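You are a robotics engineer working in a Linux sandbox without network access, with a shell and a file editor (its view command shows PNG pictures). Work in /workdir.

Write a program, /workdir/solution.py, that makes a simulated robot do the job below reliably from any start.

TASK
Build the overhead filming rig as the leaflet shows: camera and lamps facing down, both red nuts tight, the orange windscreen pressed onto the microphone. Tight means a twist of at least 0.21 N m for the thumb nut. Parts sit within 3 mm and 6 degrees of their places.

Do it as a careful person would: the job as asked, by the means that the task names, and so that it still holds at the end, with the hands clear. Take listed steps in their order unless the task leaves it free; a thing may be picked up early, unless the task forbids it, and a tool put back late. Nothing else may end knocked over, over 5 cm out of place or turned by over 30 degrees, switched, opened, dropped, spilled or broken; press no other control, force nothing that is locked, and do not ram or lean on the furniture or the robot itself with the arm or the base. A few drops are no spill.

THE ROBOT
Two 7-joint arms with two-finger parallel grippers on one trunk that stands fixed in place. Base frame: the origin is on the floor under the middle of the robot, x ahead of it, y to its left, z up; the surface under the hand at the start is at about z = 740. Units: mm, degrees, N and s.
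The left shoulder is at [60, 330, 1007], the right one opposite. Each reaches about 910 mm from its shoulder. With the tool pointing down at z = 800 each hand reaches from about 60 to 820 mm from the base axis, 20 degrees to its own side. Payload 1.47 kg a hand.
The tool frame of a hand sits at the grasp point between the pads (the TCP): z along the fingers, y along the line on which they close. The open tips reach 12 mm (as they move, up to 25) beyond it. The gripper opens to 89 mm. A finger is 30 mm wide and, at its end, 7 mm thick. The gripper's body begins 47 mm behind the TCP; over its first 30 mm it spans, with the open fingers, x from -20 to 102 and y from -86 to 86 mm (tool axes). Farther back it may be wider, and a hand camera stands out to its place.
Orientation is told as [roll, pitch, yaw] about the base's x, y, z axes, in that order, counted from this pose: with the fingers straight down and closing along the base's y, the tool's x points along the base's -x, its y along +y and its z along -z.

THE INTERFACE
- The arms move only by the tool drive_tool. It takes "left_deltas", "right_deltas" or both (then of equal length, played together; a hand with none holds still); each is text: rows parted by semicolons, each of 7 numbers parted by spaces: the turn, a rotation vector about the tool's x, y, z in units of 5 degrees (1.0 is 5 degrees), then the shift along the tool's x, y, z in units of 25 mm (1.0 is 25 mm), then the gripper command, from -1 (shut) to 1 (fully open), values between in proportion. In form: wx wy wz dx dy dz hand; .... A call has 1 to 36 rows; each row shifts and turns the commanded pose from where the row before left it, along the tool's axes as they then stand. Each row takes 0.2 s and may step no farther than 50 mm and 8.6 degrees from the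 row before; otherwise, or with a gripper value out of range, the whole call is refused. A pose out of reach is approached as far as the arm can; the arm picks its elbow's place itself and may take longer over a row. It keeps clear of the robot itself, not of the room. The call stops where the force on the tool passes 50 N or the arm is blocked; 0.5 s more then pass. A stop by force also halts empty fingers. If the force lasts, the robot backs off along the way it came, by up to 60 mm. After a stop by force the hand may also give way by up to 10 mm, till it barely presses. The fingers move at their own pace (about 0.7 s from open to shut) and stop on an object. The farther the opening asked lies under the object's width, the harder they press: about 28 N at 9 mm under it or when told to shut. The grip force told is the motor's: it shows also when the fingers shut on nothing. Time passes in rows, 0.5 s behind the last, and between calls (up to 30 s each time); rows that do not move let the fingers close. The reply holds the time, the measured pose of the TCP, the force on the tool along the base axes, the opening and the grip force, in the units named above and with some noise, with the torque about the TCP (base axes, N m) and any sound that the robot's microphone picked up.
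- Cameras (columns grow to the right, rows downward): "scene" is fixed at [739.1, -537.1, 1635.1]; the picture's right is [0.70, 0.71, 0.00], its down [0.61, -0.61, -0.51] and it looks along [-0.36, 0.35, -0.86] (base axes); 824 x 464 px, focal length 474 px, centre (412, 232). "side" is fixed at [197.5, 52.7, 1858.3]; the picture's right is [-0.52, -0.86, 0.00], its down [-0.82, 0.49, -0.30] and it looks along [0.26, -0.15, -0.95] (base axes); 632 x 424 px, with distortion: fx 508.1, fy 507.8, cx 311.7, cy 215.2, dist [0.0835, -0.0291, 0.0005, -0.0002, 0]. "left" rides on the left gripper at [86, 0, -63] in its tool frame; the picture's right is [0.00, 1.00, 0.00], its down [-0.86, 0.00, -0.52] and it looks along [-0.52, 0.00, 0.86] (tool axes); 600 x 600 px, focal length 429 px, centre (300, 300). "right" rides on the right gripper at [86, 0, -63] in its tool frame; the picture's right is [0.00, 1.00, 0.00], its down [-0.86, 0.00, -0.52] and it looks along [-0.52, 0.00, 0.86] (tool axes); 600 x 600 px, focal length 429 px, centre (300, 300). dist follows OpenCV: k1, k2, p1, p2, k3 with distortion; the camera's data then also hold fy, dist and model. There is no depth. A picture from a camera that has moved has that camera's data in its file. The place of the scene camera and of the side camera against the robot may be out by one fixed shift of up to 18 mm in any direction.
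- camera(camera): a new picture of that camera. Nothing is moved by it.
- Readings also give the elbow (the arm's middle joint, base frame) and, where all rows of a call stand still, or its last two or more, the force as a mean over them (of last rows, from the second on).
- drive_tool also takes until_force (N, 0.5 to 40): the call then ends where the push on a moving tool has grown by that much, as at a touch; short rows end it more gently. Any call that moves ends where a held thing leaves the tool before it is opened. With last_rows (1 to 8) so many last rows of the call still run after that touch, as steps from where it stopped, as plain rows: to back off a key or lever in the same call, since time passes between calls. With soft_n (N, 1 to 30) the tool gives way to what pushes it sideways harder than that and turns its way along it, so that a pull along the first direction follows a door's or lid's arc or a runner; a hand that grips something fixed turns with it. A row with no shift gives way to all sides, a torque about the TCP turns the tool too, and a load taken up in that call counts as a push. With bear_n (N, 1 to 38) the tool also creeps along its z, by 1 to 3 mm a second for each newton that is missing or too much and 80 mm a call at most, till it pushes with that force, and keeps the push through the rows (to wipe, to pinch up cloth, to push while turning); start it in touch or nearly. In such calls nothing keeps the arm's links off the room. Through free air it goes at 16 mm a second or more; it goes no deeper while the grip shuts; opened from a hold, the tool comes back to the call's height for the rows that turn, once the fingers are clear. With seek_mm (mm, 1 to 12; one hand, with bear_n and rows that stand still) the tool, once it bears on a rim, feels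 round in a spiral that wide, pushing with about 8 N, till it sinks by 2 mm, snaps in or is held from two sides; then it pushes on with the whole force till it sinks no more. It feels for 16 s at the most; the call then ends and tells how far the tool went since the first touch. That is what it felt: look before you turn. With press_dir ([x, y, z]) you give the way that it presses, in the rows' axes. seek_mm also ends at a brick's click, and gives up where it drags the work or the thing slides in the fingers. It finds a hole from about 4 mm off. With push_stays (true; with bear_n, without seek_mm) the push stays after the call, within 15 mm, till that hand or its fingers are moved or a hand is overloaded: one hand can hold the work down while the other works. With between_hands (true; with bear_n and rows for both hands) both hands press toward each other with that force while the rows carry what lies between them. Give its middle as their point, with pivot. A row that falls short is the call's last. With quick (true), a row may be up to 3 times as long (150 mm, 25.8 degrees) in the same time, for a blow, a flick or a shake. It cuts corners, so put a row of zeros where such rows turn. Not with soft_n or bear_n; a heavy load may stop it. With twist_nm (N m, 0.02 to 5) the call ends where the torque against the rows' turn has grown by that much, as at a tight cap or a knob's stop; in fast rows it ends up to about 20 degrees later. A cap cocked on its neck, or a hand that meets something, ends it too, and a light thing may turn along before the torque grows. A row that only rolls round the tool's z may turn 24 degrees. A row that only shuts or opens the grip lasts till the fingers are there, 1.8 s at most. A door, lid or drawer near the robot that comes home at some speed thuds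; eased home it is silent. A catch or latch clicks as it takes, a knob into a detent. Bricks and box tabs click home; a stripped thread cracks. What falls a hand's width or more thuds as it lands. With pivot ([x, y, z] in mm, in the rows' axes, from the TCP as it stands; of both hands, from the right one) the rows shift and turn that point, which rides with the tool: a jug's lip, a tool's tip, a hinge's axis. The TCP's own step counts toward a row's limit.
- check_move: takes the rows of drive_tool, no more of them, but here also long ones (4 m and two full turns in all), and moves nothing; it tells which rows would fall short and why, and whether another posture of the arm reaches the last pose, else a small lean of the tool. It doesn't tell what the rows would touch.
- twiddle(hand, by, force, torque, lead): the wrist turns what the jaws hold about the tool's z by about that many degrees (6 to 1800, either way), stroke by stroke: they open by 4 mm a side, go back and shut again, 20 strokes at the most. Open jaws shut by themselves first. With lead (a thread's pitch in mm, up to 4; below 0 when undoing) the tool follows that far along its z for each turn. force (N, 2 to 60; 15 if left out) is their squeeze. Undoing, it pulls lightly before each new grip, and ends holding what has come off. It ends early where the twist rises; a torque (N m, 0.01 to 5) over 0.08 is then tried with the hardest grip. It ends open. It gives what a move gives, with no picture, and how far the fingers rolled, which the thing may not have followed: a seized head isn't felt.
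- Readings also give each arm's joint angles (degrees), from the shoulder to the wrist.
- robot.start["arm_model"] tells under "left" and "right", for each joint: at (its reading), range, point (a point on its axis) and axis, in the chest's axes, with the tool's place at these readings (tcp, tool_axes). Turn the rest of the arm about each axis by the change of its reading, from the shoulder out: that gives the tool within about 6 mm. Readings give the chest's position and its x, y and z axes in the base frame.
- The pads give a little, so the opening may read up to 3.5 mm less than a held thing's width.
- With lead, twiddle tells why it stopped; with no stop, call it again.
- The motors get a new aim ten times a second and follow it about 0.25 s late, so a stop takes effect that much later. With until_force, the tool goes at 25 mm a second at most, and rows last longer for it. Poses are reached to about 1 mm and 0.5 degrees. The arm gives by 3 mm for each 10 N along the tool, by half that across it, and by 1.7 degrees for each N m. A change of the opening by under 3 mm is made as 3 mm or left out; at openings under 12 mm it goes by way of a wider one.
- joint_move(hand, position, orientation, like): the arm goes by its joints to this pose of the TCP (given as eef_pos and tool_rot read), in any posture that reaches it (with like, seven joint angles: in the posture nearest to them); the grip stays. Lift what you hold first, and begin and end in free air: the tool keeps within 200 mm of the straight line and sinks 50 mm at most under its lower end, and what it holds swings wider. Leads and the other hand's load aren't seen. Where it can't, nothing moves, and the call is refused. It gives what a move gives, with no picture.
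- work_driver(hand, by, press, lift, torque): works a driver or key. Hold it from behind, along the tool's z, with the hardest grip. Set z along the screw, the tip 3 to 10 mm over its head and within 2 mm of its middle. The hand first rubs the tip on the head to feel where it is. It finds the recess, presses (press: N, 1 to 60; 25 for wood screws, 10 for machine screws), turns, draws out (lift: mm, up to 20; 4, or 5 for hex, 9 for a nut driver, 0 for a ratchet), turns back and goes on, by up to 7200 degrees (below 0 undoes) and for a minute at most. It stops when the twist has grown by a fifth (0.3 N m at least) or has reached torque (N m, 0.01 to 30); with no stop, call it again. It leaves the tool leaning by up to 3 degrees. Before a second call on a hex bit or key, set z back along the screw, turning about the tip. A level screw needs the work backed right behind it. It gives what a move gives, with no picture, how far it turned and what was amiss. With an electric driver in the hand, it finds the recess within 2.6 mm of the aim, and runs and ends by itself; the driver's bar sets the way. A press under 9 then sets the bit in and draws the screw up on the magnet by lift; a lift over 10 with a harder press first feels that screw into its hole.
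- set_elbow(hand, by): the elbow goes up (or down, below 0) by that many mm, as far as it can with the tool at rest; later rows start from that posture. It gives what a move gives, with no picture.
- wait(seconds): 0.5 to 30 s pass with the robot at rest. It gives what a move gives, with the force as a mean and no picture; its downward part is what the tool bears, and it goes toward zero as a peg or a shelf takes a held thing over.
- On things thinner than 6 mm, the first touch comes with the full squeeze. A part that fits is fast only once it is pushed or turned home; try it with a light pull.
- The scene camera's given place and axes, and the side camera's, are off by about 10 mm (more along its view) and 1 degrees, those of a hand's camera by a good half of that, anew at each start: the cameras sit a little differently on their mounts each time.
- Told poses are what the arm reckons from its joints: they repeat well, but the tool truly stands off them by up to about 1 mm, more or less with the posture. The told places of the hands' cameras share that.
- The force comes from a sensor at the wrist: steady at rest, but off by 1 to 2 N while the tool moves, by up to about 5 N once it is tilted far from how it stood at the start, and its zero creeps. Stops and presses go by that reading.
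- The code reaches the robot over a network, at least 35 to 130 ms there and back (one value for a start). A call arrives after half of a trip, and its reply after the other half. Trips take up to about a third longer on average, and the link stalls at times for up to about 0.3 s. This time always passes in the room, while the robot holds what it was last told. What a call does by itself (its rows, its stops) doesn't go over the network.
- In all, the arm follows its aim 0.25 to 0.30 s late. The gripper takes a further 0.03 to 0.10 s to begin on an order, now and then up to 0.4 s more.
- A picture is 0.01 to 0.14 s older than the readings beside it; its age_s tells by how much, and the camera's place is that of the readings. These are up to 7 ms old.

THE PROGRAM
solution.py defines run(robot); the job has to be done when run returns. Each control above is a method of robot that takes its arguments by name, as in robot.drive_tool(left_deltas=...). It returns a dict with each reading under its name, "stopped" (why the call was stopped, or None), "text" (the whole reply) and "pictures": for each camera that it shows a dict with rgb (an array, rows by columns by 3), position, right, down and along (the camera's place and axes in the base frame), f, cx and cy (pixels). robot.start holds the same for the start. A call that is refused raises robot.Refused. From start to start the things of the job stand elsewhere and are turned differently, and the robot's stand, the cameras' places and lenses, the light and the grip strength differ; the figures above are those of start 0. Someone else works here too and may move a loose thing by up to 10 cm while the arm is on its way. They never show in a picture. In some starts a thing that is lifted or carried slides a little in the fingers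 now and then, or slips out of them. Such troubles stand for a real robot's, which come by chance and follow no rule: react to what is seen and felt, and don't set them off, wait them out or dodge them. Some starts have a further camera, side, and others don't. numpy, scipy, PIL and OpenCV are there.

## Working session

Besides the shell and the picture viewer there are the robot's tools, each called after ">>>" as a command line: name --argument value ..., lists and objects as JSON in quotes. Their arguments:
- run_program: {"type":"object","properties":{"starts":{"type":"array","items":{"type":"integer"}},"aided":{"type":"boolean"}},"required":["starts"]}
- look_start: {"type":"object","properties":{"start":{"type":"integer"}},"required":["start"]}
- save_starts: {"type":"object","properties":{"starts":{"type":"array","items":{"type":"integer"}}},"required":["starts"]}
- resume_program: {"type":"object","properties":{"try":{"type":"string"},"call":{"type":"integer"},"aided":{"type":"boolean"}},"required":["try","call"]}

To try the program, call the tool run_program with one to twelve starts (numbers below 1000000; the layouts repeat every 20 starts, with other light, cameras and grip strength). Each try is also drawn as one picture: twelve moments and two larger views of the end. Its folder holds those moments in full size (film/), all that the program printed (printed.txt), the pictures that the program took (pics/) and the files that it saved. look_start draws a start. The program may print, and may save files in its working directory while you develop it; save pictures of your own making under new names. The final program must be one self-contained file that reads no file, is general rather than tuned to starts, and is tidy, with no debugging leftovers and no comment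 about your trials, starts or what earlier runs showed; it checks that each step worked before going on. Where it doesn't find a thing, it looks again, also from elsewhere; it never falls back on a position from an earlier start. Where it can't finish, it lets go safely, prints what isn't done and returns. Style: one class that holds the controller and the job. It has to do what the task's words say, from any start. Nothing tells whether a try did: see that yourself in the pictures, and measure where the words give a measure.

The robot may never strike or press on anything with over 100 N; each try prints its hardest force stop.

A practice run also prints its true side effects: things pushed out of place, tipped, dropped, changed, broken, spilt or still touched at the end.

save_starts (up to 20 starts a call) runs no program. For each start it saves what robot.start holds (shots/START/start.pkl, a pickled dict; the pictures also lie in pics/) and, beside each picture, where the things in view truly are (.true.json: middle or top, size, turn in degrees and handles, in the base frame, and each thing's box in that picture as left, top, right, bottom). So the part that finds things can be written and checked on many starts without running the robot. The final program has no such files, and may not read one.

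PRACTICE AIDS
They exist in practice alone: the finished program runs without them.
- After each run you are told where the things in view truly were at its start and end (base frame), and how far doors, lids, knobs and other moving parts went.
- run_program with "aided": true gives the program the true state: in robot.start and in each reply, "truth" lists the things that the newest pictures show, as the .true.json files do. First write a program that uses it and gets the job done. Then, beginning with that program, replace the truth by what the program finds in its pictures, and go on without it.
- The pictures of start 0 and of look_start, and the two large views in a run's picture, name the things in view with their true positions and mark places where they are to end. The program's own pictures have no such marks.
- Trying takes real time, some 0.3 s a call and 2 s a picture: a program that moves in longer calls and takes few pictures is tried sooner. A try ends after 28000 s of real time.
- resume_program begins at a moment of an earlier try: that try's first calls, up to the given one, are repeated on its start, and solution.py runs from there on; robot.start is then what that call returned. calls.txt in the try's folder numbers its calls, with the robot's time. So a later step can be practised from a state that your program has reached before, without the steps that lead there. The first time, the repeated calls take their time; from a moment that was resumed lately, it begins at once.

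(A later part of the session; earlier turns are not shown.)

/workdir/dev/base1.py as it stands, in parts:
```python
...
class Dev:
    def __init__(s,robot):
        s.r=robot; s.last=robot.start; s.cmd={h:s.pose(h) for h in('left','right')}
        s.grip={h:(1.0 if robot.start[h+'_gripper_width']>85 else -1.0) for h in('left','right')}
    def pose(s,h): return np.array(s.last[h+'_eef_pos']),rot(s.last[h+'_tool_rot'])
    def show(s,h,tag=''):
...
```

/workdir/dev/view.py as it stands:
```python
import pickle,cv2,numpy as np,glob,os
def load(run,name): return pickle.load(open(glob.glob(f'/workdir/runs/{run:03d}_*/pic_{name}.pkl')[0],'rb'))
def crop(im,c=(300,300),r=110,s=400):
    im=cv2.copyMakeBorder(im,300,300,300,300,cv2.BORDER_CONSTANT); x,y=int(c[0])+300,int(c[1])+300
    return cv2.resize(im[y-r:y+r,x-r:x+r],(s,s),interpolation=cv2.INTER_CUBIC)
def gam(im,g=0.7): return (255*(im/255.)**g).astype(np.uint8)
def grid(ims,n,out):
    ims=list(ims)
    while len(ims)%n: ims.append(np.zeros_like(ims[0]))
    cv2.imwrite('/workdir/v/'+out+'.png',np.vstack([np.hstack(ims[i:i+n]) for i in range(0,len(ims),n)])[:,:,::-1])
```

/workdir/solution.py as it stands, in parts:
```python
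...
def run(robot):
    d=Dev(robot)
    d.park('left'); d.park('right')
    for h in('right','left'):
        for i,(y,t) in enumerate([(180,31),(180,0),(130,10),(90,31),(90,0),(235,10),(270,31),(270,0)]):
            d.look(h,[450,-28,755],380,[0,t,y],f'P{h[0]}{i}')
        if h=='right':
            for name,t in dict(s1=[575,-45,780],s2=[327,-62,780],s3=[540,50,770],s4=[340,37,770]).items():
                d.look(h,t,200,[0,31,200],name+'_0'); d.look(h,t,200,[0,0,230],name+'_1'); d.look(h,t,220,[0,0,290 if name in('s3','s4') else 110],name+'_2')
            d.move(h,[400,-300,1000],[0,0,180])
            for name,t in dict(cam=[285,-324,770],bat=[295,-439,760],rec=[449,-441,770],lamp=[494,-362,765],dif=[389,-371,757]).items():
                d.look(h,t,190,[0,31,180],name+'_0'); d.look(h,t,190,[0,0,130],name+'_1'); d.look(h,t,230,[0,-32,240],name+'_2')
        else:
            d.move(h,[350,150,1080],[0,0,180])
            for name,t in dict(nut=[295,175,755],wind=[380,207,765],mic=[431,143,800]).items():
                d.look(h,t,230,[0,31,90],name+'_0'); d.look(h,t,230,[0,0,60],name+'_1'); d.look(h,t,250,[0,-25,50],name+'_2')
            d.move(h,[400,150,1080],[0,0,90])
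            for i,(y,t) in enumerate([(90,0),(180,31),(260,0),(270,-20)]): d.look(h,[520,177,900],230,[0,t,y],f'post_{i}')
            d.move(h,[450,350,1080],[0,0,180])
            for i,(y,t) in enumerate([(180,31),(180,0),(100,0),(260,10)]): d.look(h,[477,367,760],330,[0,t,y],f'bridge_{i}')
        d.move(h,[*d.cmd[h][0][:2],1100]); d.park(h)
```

View /workdir/v/a.png

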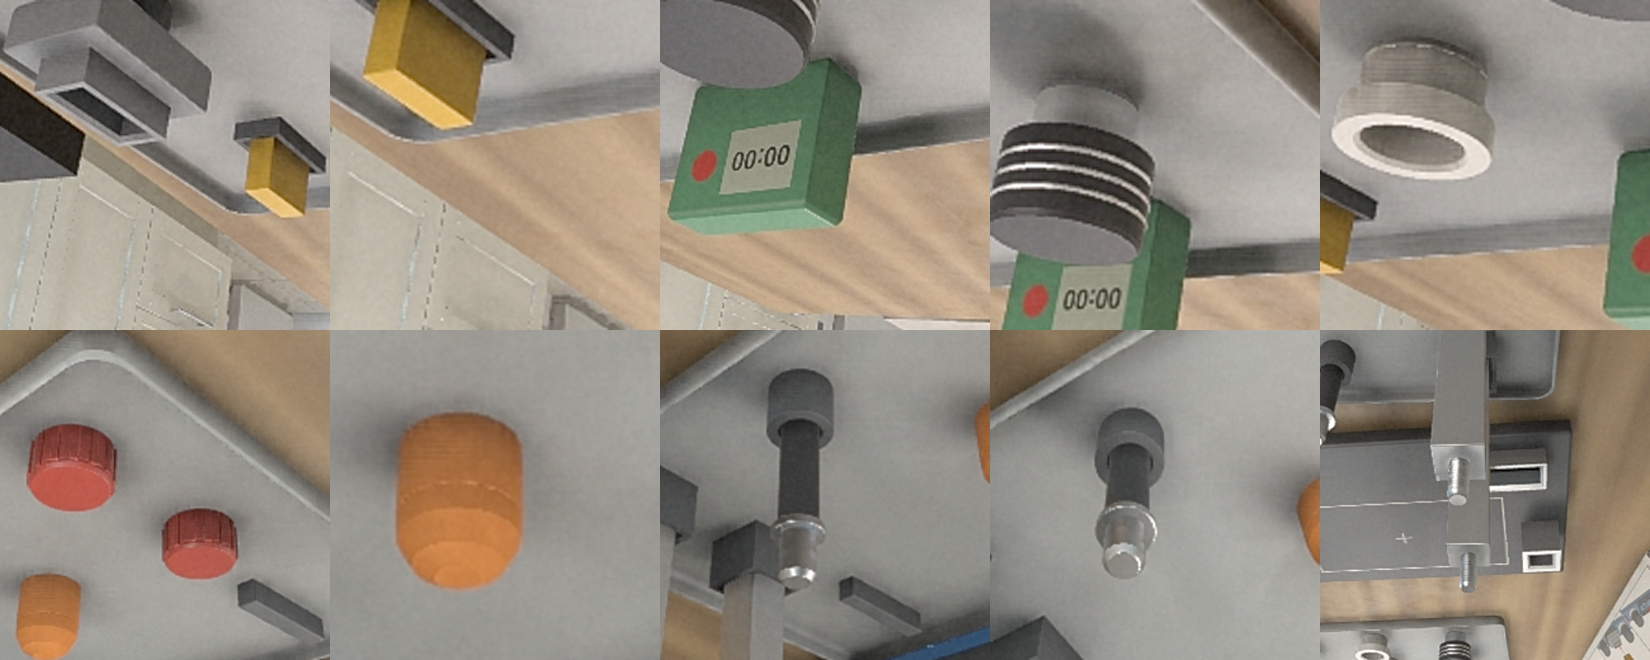

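```bash
cd /workdir; cat > dev/measure.py <<'E'
"""Offline measuring tool: multi-view edge fit with free dimensions."""
import sys; sys.path.insert(0,'/workdir/dev')
from view import *
from scipy.spatial.transform import Rotation as Rot
def rz(a): return Rot.from_euler('z',a,degrees=True).as_matrix()
def mk(run,name,hand):
    p=load(run,name)[0]
    return dict(rgb=p['rgb'],img=cv2.GaussianBlur(p['rgb'].astype(np.float32),(0,0),0.6),p=np.array(p['position']),R=np.array([p['right'],p['down'],p['along']]).T,f=p['f'],hand=hand,name=name)
def cam(v,P):
    c=P[v['hand']]; j=P.get('j'+v['name'],np.zeros(3))
    return v['p']+v['R']@c[:3]+j, v['R']@Rot.from_rotvec(np.radians(c[3:6])).as_matrix(), v['f']+c[6]
def proj(v,P,X):
    p,R,f=cam(v,P); q=(X-p)@R; return q[:,:2]/q[:,2:]*f+299.5
def seg(a,b,n=12):
    a,b=np.array(a,float),np.array(b,float); t=np.linspace(.12,.88,n)[:,None]; return a+(b-a)*t,np.tile((b-a)/np.linalg.norm(b-a),(n,1))
def rect(x,y,z,a,b,n=12):
    c=[(x-a,y-b,z),(x+a,y-b,z),(x+a,y+b,z),(x-a,y+b,z)]; s=[seg(c[i],c[(i+1)%4],n) for i in range(4)]
    return np.vstack([k[0] for k in s]),np.vstack([k[1] for k in s])
def ring(x,y,z,r,n=48):
    t=np.arange(n)*2*np.pi/n; return np.c_[x+r*np.cos(t),y+r*np.sin(t),np.full(n,z)],np.c_[-np.sin(t),np.cos(t),0*t]
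def measure(v,uv,nm,r,kind):
    s=np.arange(-r-3,r+3.01,.5); tg=nm[:,::-1]*[1,-1]
    prof=sum(cv2.remap(v['img'],*(uv[:,None,:]+s[None,:,None]*nm[:,None,:]+k*tg[:,None,:]).astype(np.float32).transpose(2,0,1),cv2.INTER_LINEAR) for k in(-1.5,0,1.5))/3
    if kind=='line': g=prof.mean(2); e=g[:,6:-6]-np.maximum(g[:,:-12],g[:,12:])*0-(g[:,:-12]+g[:,12:])/2
    else:
        d=(prof[:,7:-5]-prof[:,5:-7])
        e=np.linalg.norm(d,axis=2) if kind=='step' else d.mean(2)*(1 if kind=='+' else -1)
    s=s[6:-6]; pk=np.zeros_like(e,bool); pk[:,1:-1]=(e[:,1:-1]>=e[:,:-2])&(e[:,1:-1]>e[:,2:])
    sc=np.where(pk,np.sqrt(np.maximum(e,0))*np.exp(-.5*(s/(r*.8))**2),0); i=np.clip(sc.argmax(1),1,len(s)-2); k=np.arange(len(i))
    a,b,c=e[k,i-1],e[k,i],e[k,i+1]; off=s[i]+.25*(a-c)/np.minimum(a-2*b+c,-1e-6)
    return uv+off[:,None]*nm,(sc.max(1)>0)&(b>(12 if kind=='line' else 4))&(np.abs(off)<=r)
def fit(views,model,P,free,ranges=(12,6,3,2,2),prior={}):
    idx=[(k,i) for k in free for i in (free[k] if free[k] is not None else range(len(P[k])))]; P={k:np.array(x,float) for k,x in P.items()}
    for r in ranges:
        obs=[]
        for v in views:
            for j,(X,T,kind,*m) in enumerate(model(P,v)):
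                uv=proj(v,P,X); t=proj(v,P,X+T*.1)-uv; t/=np.linalg.norm(t,axis=1)[:,None]; nm=t[:,::-1]*[-1,1]
                q,ok=measure(v,uv,nm,r,kind); ok&=((uv>5)&(uv<595)).all(1)&~((uv[:,1]>390)&(np.abs(uv[:,0]-300)>115))
                if m: ok&=m[0]
                obs.append((q,nm,ok))
        def res(P):
            o=iter(obs); out=[]
            for v in views:
                for X,*_ in model(P,v):
                    q,nm,ok=next(o); out.append(((proj(v,P,X)-q)*nm).sum(1)[ok])
            return np.concatenate(out)
        for it in range(3):
            e=res(P); J=[]
            if it==0:
                for k,i in idx:
                    Q={a:b.copy() for a,b in P.items()}; Q[k][i]+=.01; J.append((res(Q)-e)/.01)
                J0=np.array(J).T
            w=1/(1+(e/(r/4))**2); lam=np.array([prior.get(k[0],1e-3) for k,i in idx]); x0=np.array([P[k][i] if k[0] in prior else 0 for k,i in idx])
            d=np.linalg.solve(J0.T@(J0*w[:,None])+np.diag(lam),-J0.T@(e*w)-lam*x0)
            for (k,i),x in zip(idx,d): P[k][i]+=x
    e=res(P); print('n',len(e),'median |e|',np.round(np.median(np.abs(e)),2),{k:np.round(P[k],2).tolist() for k in free if k[0]!='j'})
    return P
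def draw(v,P,model,c=None,r=300,s=600):
    im=gam(v['rgb']); pts=[]
    for X,T,kind,*m in model(P,v): pts.append(proj(v,P,X)[m[0] if m else slice(None)])
    pts=np.vstack(pts); c=np.round((pts.min(0)+pts.max(0))/2) if c is None else np.array(c); r=r or int((pts.max(0)-pts.min(0)).max()*.6)
    im=crop(im,c,r,s).copy()
    for u in (pts-c+r+.5)*s/(2*r)-.5: cv2.circle(im,(int(u[0]*16),int(u[1]*16)),14,(255,0,255),-1,cv2.LINE_AA,4)
    return im
def place(pose,e):
    R=rz(pose[3]); return e[0]@R.T+pose[:3],e[1]@R.T
E
cat > dev/m1.py <<'E'
from measure import *
V=[mk(6,f'P{h}{i}',h) for h in 'rl' for i in range(8) if (h,i)!=('l',0)]+[mk(6,f's{k}_{i}','r') for k in(1,2,3,4) for i in range(3)]
def m(P,v):
    a,b=P['d']; return [(*place(P['pose'],rect(0,25,0,a,b,30)),'line')]
P=dict(r=np.zeros(7),l=np.zeros(7),pose=[450,-28,752,-176],d=[96,54])
P=fit(V,m,P,dict(r=range(6),l=range(6),pose=None,d=None),(16,12,8,4,2,2))
P=fit(V,m,P,dict(r=None,l=None,pose=None,d=None),(2,2))
for v in V: P['j'+v['name']]=np.zeros(3)
P=fit(V,m,P,dict(r=None,l=None,pose=None,d=None,**{'j'+v['name']:None for v in V}),(2,2),prior={'j':3})
print({k:np.round(x,1).tolist() for k,x in P.items() if k[0]=='j'})
pickle.dump(P,open('/workdir/dev/P6.pkl','wb'))
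E
cd dev; time python3 m1.py
```

```text
n 2561 median |e| 0.23 {'r': [-1.0, -0.83, -5.04, 0.06, -0.12, 0.37, 0.0], 'l': [17.55, -7.29, -7.82, -0.07, -1.21, 0.8, 0.0], 'pose': [449.3, -28.05, 756.64, -176.08], 'd': [93.74, 52.27]}
n 2503 median |e| 0.2 {'r': [-1.03, -0.76, -5.27, 0.06, -0.12, 0.37, 0.15], 'l': [14.05, -1.37, 32.21, 0.95, -0.77, 0.64, -46.94], 'pose': [449.25, -28.05, 756.76, -176.07], 'd': [93.73, 52.29]}
n 2595 median |e| 0.04 {'r': [-0.94, -1.11, -4.59, 0.06, -0.14, 0.36, -0.27], 'l': [9.15, -3.21, -2.95, 0.57, -0.05, 0.45, -5.39], 'pose': [449.56, -27.93, 756.27, -176.04], 'd': [93.78, 52.25]}
{'jPr0': [0.2, 0.1, 0.0], 'jPr1': [0.1, 0.3, -0.2], 'jPr2': [0.6, 0.4, -0.2], 'jPr3': [0.1, 0.7, 0.0], 'jPr4': [0.7, 0.2, -0.0], 'jPr5': [0.4, -0.1, -0.0], 'jPr6': [0.7, -0.1, -0.0], 'jPr7': [0.5, -0.0, 0.3], 'jPl1': [-0.2, -0.2, 0.1], 'jPl2': [-0.5, -0.5, 0.1], 'jPl3': [-0.5, -0.7, 0.6], 'jPl4': [-1.1, -0.6, -0.4], 'jPl5': [-1.1, -0.3, 0.0], 'jPl6': [-0.8, -0.1, -0.3], 'jPl7': [-0.9, -0.3, 0.0], 'js1_0': [0.1, 0.2, -0.1], 'js1_1': [0.3, 0.1, -0.0], 'js1_2': [0.2, 0.2, -0.3], 'js2_0': [0.2, -0.1, 0.1], 'js2_1': [0.3, 0.1, 0.0], 'js2_2': [0.1, 0.4, 0.0], 'js3_0': [0.0, -0.0, 0.0], 'js3_1': [0.2, -0.0, -0.3], 'js3_2': [0.3, 0.1, 0.1], 'js4_0': [-0.1, -0.0, -0.0], 'js4_1': [0.2, 0.1, -0.0], 'js4_2': [0.1, 0.0, 0.2]}
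real	0m1.960s
user	0m2.217s
sys	0m0.207s
```

```bash
cd /workdir/dev; cat > m1.py <<'E'
from measure import *
V=[mk(6,f'P{h}{i}',h) for h in 'rl' for i in range(8)]+[mk(6,f's{k}_{i}','r') for k in(1,2,3,4) for i in range(3)]
def m(P,v):
    a,b=P['d']; return [(*place(P['pose'],rect(0,25,0,a,b,30)),'line')]
P=dict(r=np.zeros(7),l=np.zeros(7),pose=[450,-28,756,-176],d=[93.75,52.25])
P=fit(V,m,P,dict(r=range(6),l=range(6),pose=(0,1,3)),(30,24,16,12,8,4,2,2))
P=fit(V,m,P,dict(r=range(6),l=range(6),pose=None,d=None),(2,2))
for v in V: P['j'+v['name']]=np.zeros(3)
P=fit(V,m,P,dict(r=range(6),l=range(6),pose=None,d=None,**{'j'+v['name']:None for v in V}),(2,2),prior={'j':3})
print({k:np.round(x,1).tolist() for k,x in P.items() if k[:3]=='jPl'})
pickle.dump(P,open('/workdir/dev/P6.pkl','wb'))
fit(V,m,P,dict(r=None,l=None,pose=None,d=None,**{'j'+v['name']:None for v in V}),(2,2),prior={'j':3})
def m2(P,v):
    p=P['pose']; o=[]
    for s in(1,-1):
        x,y,z,a,b=P['sq']; o+=[(*place(p,rect(s*x,y,z,a,a)),'step'),(*place(p,rect(s*x,y,z,b,b)),'step')]
    x,y,z,a,b=P['mic']; o+=[(*place(p,ring(x,y,z,a)),'step'),(*place(p,ring(x,y,z,b)),'step')]
    x,y,z,a,b,c,d=P['slot']; o+=[(*place(p,rect(x,y,z,a,b)),'step'),(*place(p,rect(x,y,z,c,d)),'step')]
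    return o
P.update(sq=[125,25,32,15,12],mic=[110,-70,24,13,9],slot=[-100,-70,16,34.5,14.5,32,12])
grid([draw(v,P,m2,s=600) for v in V if v['name'] in('Pr0','Pr4')],2,'a')
E
python3 m1.py
```

```text
n 2694 median |e| 0.31 {'r': [-1.0, -1.1, -4.45, 0.06, -0.13, 0.36, 0.0], 'l': [16.5, -6.94, -7.02, 0.0, -1.08, 0.77, 0.0], 'pose': [449.38, -28.0, 756.0, -176.08]}
n 2681 median |e| 0.24 {'r': [-0.98, -0.82, -5.11, 0.06, -0.13, 0.36, 0.0], 'l': [16.79, -7.2, -7.86, -0.07, -1.11, 0.78, 0.0], 'pose': [449.32, -28.06, 756.7, -176.08], 'd': [93.74, 52.27]}
n 2715 median |e| 0.04 {'r': [-0.93, -1.12, -4.81, 0.05, -0.14, 0.36, 0.0], 'l': [9.2, -3.36, -7.71, 0.52, -0.06, 0.45, 0.0], 'pose': [449.59, -27.94, 756.33, -176.04], 'd': [93.76, 52.25]}
{'jPl0': [-0.5, -0.1, -0.1], 'jPl1': [-0.3, -0.2, 0.1], 'jPl2': [-0.4, -0.5, 0.1], 'jPl3': [-0.4, -0.8, 0.7], 'jPl4': [-1.1, -0.6, -0.4], 'jPl5': [-1.0, -0.2, 0.1], 'jPl6': [-0.8, 0.1, -0.3], 'jPl7': [-0.9, -0.2, 0.1]}
n 2715 median |e| 0.04 {'r': [-0.94, -1.09, -4.71, 0.06, -0.14, 0.36, -0.26], 'l': [9.24, -3.22, -4.19, 0.55, -0.06, 0.45, -4.06], 'pose': [449.58, -27.93, 756.38, -176.04], 'd': [93.78, 52.26]}
```

View /workdir/v/a.png

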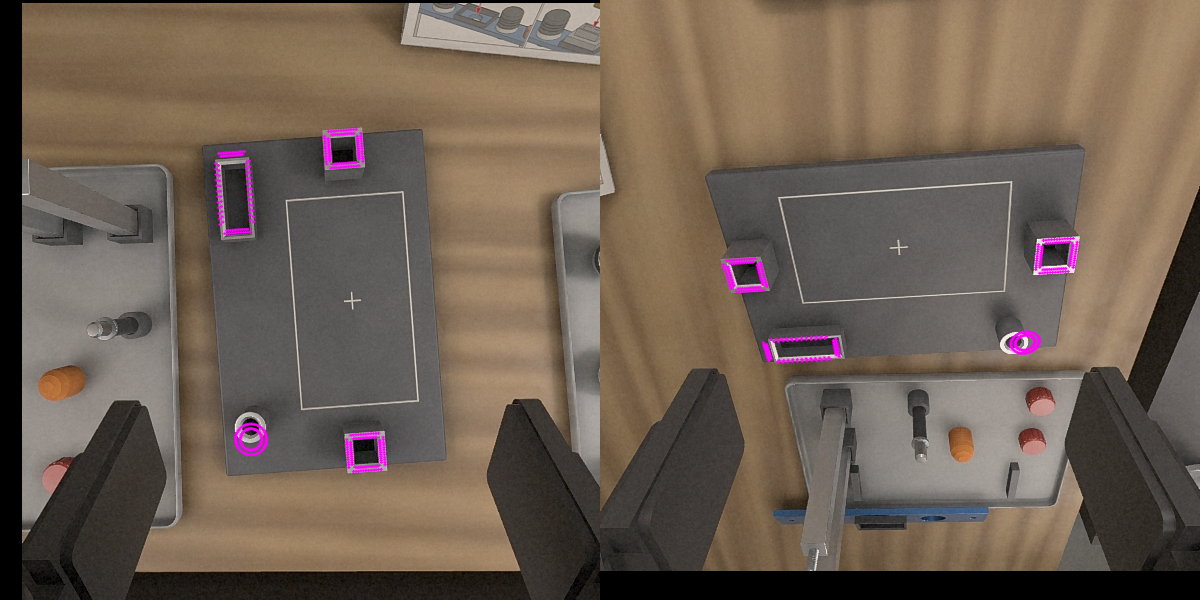

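```bash
cd /workdir/dev; cat > m2.py <<'E'
from measure import *
P=pickle.load(open('P6.pkl','rb'))
V=[mk(6,f's{k}_{i}','r') for k in(1,2,3,4) for i in range(3)]+[mk(6,f'Pr{i}','r') for i in range(8)]
def vis(P,v,X): return np.ones(len(X),bool)
def mo(P,v):
    p=P['pose']; o=[]
    for s in(1,-1):
        x,y,z,a=P['sq']; o+=[(*place(p,rect(s*x,y,z,a,a)),'+')]
    x,y,z,a=P['mic']; o+=[(*place(p,ring(x,y,z,a)),'+')]
    x,y,z,a,b=P['slot']; o+=[(*place(p,rect(x,y,z,a,b)),'+')]
    return [(a,b,'-') for a,b,c in o]
def mi(P,v):
    p=P['pose']; o=[]
    for s in(1,-1):
        x,y,z,a=P['sq']; z,a=P['sqi']; o+=[(*place(p,rect(s*x,y,z,a,a)),'+')]
    x,y,z,a=P['mic']; z,a=P['mici']; o+=[(*place(p,ring(x,y,z,a)),'+')]
    x,y,z,a,b=P['slot']; z,a,b=P['sloti']; o+=[(*place(p,rect(x,y,z,a,b)),'+')]
    return o
def mp(P,v):
    x,y,z,a,b=P['pl']; return [(*place(P['pose'],rect(x,y,z,a,b,30)),'step')]
P.update(sq=[125,25,32,16],mic=[100,-70,22,13],slot=[-96,-70,16,34.5,14.5],sqi=[29,10.4],mici=[19,7.4],sloti=[13,30.4,10.4],pl=[0,0,0,150,100])
P=fit(V,mo,P,dict(sq=None,mic=None,slot=None),(10,6,3,2,2))
P=fit(V,mi,P,dict(sqi=None,mici=None,sloti=None),(4,3,2,2))
P=fit(V[12:],mp,P,dict(pl=(0,1,3,4)),(4,3,2,2))
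m=lambda P,v:mo(P,v)+mi(P,v)
grid([draw(v,P,m,(300,300),90,400) for v in V if v['name'] in('s1_0','s3_0','s4_0','s1_1','s3_1','s4_1')],6,'a')
E
python3 m2.py
```

```text
n 2625 median |e| 0.09 {'sq': [125.05, 25.01, 31.68, 16.43], 'mic': [100.02, -70.02, 23.7, 12.96], 'slot': [-95.04, -70.0, 15.67, 34.63, 14.63]}
n 2612 median |e| 0.12 {'sqi': [29.61, 10.18], 'mici': [21.79, 7.29], 'sloti': [13.62, 30.38, 10.38]}
n 919 median |e| 0.38 {'pl': [-0.03, 0.12, 0.0, 148.99, 98.91]}
```

View /workdir/v/a.png

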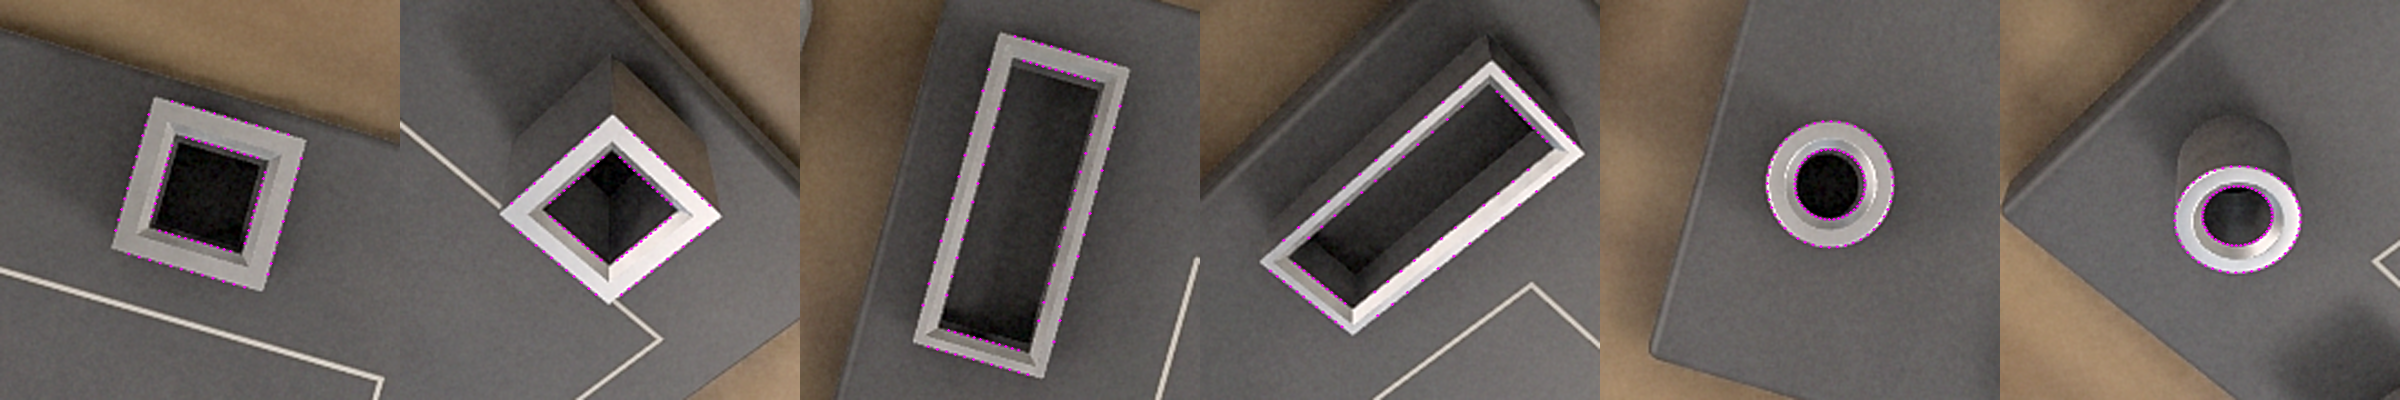

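```bash
cd /workdir/dev; cat > m3.py <<'E'
from measure import *
P=pickle.load(open('P6.pkl','rb'))
from types import SimpleNamespace as NS
def box(a,b,z0,z1,x=0,y=0,hole=None): return NS(round=False,c=np.array([x,y,(z0+z1)/2]),h=np.array([a,b,(z1-z0)/2]),hole=hole)
def rod(r,z0,z1,x=0,y=0,hole=None): return NS(round=True,c=np.array([x,y,(z0+z1)/2]),h=np.array([r,r,(z1-z0)/2]),hole=hole and (hole,hole))
def span(o,d,h,rnd):
    if rnd:
        a=(d[:,:2]**2).sum(1)+1e-9;b=d[:,:2]@o[:2];q=b*b-a*(o[:2]@o[:2]-h[0]**2);s=np.sqrt(np.maximum(q,0));return np.where(q>0,(-b-s)/a,9),np.where(q>0,(-b+s)/a,-9)
    t1,t2=(-h[:2]-o[:2])/d[:,:2],(h[:2]-o[:2])/d[:,:2];return np.minimum(t1,t2).max(1),np.maximum(t1,t2).min(1)
def hidden(S,eye,X):
    d=X-eye+1e-9;out=np.zeros(len(X),bool)
    for s in S:
        o=eye-s.c;h=s.h-.25;a,b=span(o,d,h,s.round);z1,z2=(-h[2]-o[2])/d[:,2],(h[2]-o[2])/d[:,2]
        a=np.maximum(a,np.minimum(z1,z2));b=np.minimum(np.minimum(b,np.maximum(z1,z2)),1);hit=a<b
        if s.hole: c,e=span(o,d,np.array(s.hole)+.25,s.round);hit&=~((c<=a)&(e>=b))
        out|=hit
    return out
def edges(S,eye):
    E=[]
    for s in S:
        x,y,z=s.c;a,b,h=s.h
        if s.round:
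            E+=[ring(x,y,z+h,a),ring(x,y,z-h,a)]+([ring(x,y,z+h,s.hole[0])] if s.hole else [])
            o=eye[:2]-s.c[:2];D=np.linalg.norm(o);t=np.arctan2(o[1],o[0]);w=np.arccos(min(a/D,1))
            for k in(1,-1): q=s.c[:2]+a*np.array([np.cos(t+k*w),np.sin(t+k*w)]);E.append(seg([*q,z-h],[*q,z+h],8))
        else:
            E+=[rect(x,y,z+h,a,b),rect(x,y,z-h,a,b)]+([rect(x,y,z+h,*s.hole)] if s.hole else [])
            for i in(1,-1):
                for j in(1,-1):E.append(seg([x+i*a,y+j*b,z-h],[x+i*a,y+j*b,z+h],8))
    return np.vstack([e[0] for e in E]),np.vstack([e[1] for e in E])
def model(fn):
    def m(P,v):
        p=P['o'];R=rz(p[3])@Rot.from_euler('xy',p[4:6],degrees=True).as_matrix();S=fn(*P['d']);eye=(cam(v,P)[0]-p[:3])@R;X,T=edges(S,eye)
        return [(X@R.T+p[:3],T@R.T,'step',~hidden(S,eye,X))]
    return m
ims=[]
def go(name,views,fn,o,d,of=(0,1,3),df=None,rs=(6,4,3,2,2)):
    V=[mk(*v) for v in views];Q=dict(P,o=np.array(list(o)+[0]*(6-len(o)),float),d=np.array(d,float));m=model(fn);print(name,end=' ')
    for v in V: Q['j'+v['name']]=np.zeros(3)
    Q=fit(V,m,Q,dict(o=of,d=df,**{'j'+v['name']:None for v in V}),rs,prior={'j':10});ims.extend(draw(v,Q,m,r=0,s=330) for v in V[-2:]);return Q
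if __name__=='__main__':
  def vs(n,h): return [(3,n+'_top',h),(3,n+'_a',h)]+([(3,n+'_b',h)] if h=='r' else [])+[(6,f'{n}_{i}',h) for i in range(3)]
  go('cam',vs('cam','r'),lambda r,z1,a,b,z2,c,d,z3,e,f:[rod(r,0,z1),box(a,b,z1,z2),box(c,d,z2,z3,hole=(e,f))],[285,-324,744,-85],[12,14,30,20,30,21,10,42,19,8])
  go('bat',vs('bat','r'),lambda a,b,z,c,d,z1,e,f:[box(a,b,0,z),box(c,d,0,z1,hole=(e,f))],[295,-439,744,-85],[17,6,30,21,10,8,18,7])
  go('rec',vs('rec','r')[:5],lambda a,b,z:[box(a,b,0,z)],[449,-441,744,5],[30,10,52])
  go('lamp',vs('lamp','r'),lambda r,z,R,Z:[rod(r,0,z),rod(R,z,Z)],[494,-362,744,0],[14,16,20,40],(0,1))
  go('dif',vs('dif','r'),lambda r,z,R,Z,i:[rod(r,0,z),rod(R,z,Z,hole=i)],[389,-371,744,0],[17,15,21,25,15],(0,1))
  go('nut',vs('nut','l'),lambda r,z:[rod(r,0,z)],[295,142,744,0],[14,17],(0,1))
  go('wind',vs('wind','l'),lambda r,z,r2,z2,r3,z3:[rod(r,0,z),rod(r2,z2-.1,z2),rod(r3,z3-.1,z3)],[380,207,744,0],[14,23,11,30,6,34],(0,1))
  go('mic',vs('mic','l'),lambda r,z,R,z2,r3,z3,rh,zh:[rod(r,0,z),rod(R,z,z2),rod(r3,z2,z3),rod(rh,0,zh,hole=8)],[431,143,744,0],[7,60,9,62,6.5,78,12,20],(0,1))
  go('post',[(3,'post_a','l'),(3,'post_top','l')]+[(6,f'post_{i}','l') for i in (3,1,2,0)],lambda a,z,r,Z,h,zh,hi:[box(a,a,0,z),rod(r,z,Z),box(h,h,0,zh,hole=(hi,hi))],[521,145,744,-89],[10,160,4,178,15,25,11],(0,1,3,4,5))
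  grid(ims,6,'a')
E
time python3 m3.py
```

```text
cam n 1243 median |e| 0.17 {'o': [284.02, -324.44, 744.0, -85.18, 0.0, 0.0], 'd': [16.87, 14.0, 29.75, 19.66, 30.23, 21.42, 10.43, 42.53, 18.88, 7.78]}
bat n 1076 median |e| 0.14 {'o': [293.54, -438.92, 744.0, -85.25, 0.0, 0.0], 'd': [16.93, 5.86, 29.57, 22.03, 11.02, 7.89, 19.34, 8.4]}
rec n 333 median |e| 0.3 {'o': [447.62, -440.92, 744.0, 4.63, 0.0, 0.0], 'd': [29.76, 9.85, 51.29]}
lamp n 514 median |e| 0.27 {'o': [492.83, -362.07, 744.0, 0.0, 0.0, 0.0], 'd': [12.25, 15.74, 19.88, 38.77]}
dif n 853 median |e| 0.27 {'o': [388.15, -370.79, 744.0, 0.0, 0.0, 0.0], 'd': [16.02, 16.03, 20.98, 24.39, 13.87]}
nut n 428 median |e| 0.42 {'o': [295.9, 141.72, 744.0, 0.0, 0.0, 0.0], 'd': [14.11, 15.82]}
wind n 1240 median |e| 0.14 {'o': [379.66, 207.19, 744.0, 0.0, 0.0, 0.0], 'd': [13.64, 25.36, 9.99, 31.37, 4.96, 34.49]}
mic n 1238 median |e| 0.31 {'o': [431.31, 143.67, 744.0, 0.0, 0.0, 0.0], 'd': [6.91, 62.57, 8.98, 62.57, 5.61, 77.54, 11.97, 19.72]}
post n 1418 median |e| 0.32 {'o': [520.72, 145.75, 744.0, -88.62, -0.06, 0.02], 'd': [9.92, 160.75, 3.51, 178.09, 15.1, 24.71, 10.85]}
real	0m5.665s
user	0m6.823s
sys	0m0.139s
```

View /workdir/v/a.png

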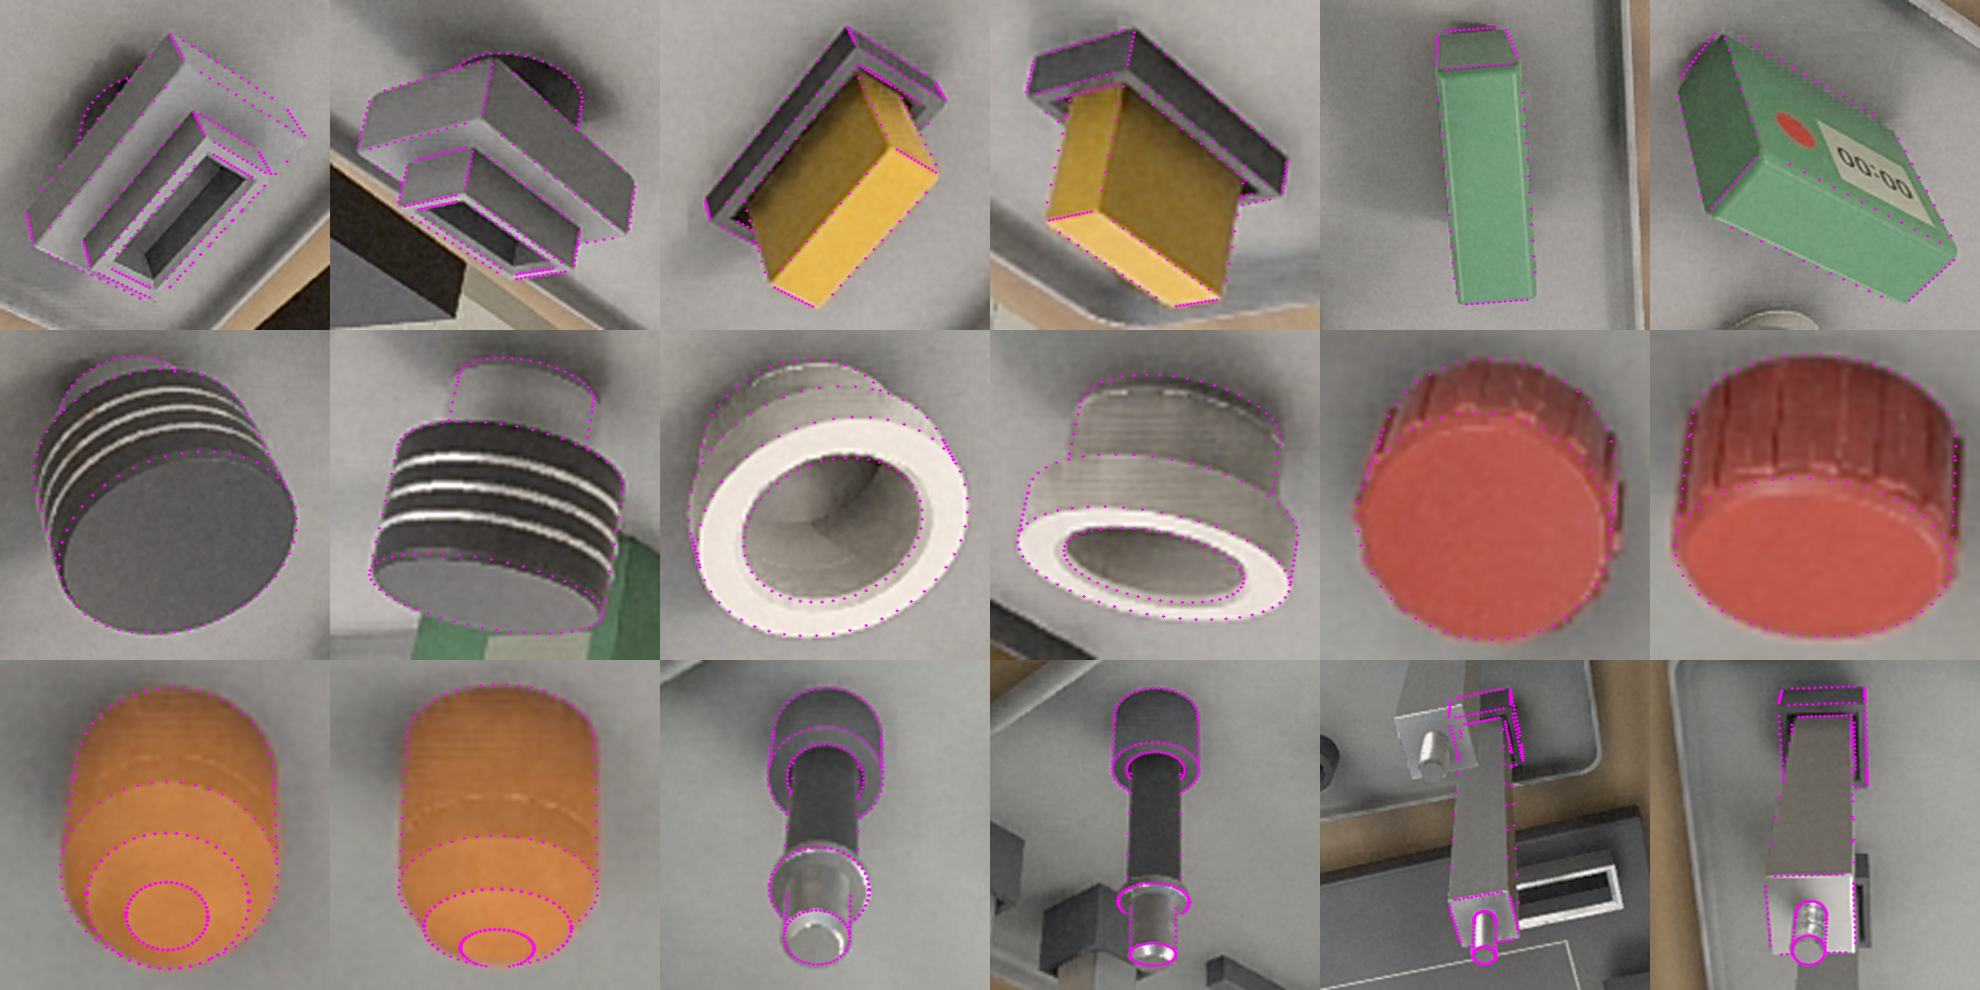

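```bash
cd /workdir/dev; cat > m4.py <<'E'
from m3 import *
import m3
def br(P,v):
    p=P['o'];R=rz(p[3])@Rot.from_euler('xy',p[4:6],degrees=True).as_matrix();eye=(cam(v,P)[0]-p[:3])@R
    a,b,t,fa,fb,fz,fi,fj,xs,rs,xl,rl,rc=P['d']
    S=[box(a,b,0,t),box(fa,fb,t,fz,hole=(fi,fj))];X,T=edges(S,eye)
    E=[(X,T)]+[ring(s*xs,0,t,rs,16) for s in(1,-1)]+[ring(s*xl,0,t,rl) for s in(1,-1)]+[ring(0,0,t,rc)]
    X,T=np.vstack([e[0] for e in E]),np.vstack([e[1] for e in E])
    return [(X@R.T+p[:3],T@R.T,'step',~hidden(S,eye,X))]
V=[mk(6,f'bridge_{i}','l') for i in range(4)]+[mk(3,'bridge_top','l')]
Q=dict(P,o=np.array([477,365,751,1,-19,0.]),d=np.array([143,25,8,34,24,17,31,21,125,4.5,65,16.5,13.]))
Q=fit(V,br,Q,dict(o=None),(10,8,6,4));
for v in V: Q['j'+v['name']]=np.zeros(3)
Q=fit(V,br,Q,dict(o=None,d=None,**{'j'+v['name']:None for v in V}),(4,3,2,2),prior={'j':10})
ims=[draw(v,Q,br,r=0,s=660) for v in V[1:3]]
# fingers
V=[mk(5,n,'l') for n in('own50','own25','own0')]+[mk(6,'Pl1','l'),mk(6,'Pr1','r')]
def tip(w): return 12+np.sqrt(55**2-(w/2-9)**2)-42.04
def fing(P,v):
    l=load(5 if 'own' in v['name'] else 6,v['name'])[1];h='left' if v['hand']=='l' else 'right';w=l[h+'_gripper_width']
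    R=Rot.from_euler('xyz',l[h+'_tool_rot'],degrees=True).as_matrix()@np.diag([-1,1,-1]);p=np.array(l[h+'_eef_pos']);eye=(cam(v,P)[0]-p)@R
    a,g,t,dz,L=P['d'];S=[box(a,t/2,tip(w)+dz-L,tip(w)+dz,0,s*(w/2+g+t/2)) for s in(1,-1)];X,T=edges(S,eye)
    return [(X@R.T+p,T@R.T,'step',~hidden(S,eye,X))]
Q=dict(P,d=np.array([15,0,6.5,0,40.]))
ims2=[draw(v,Q,fing,(300,430),260,660) for v in V[1:]]
grid(ims+ims2[:1]+ims2[2:]+[draw(V[0],Q,fing,(300,430),260,660)],3,'a')
E
python3 m4.py
```

```text
n 1771 median |e| 0.73 {'o': [476.13, 364.86, 748.97, 1.3, -17.14, 0.08]}
n 1980 median |e| 0.19 {'o': [476.12, 367.09, 756.38, 1.31, -18.58, 0.08], 'd': [142.85, 26.62, 0.25, 34.55, 24.4, 9.02, 32.49, 20.18, 124.95, 4.46, 69.94, 17.3, 13.32]}
```

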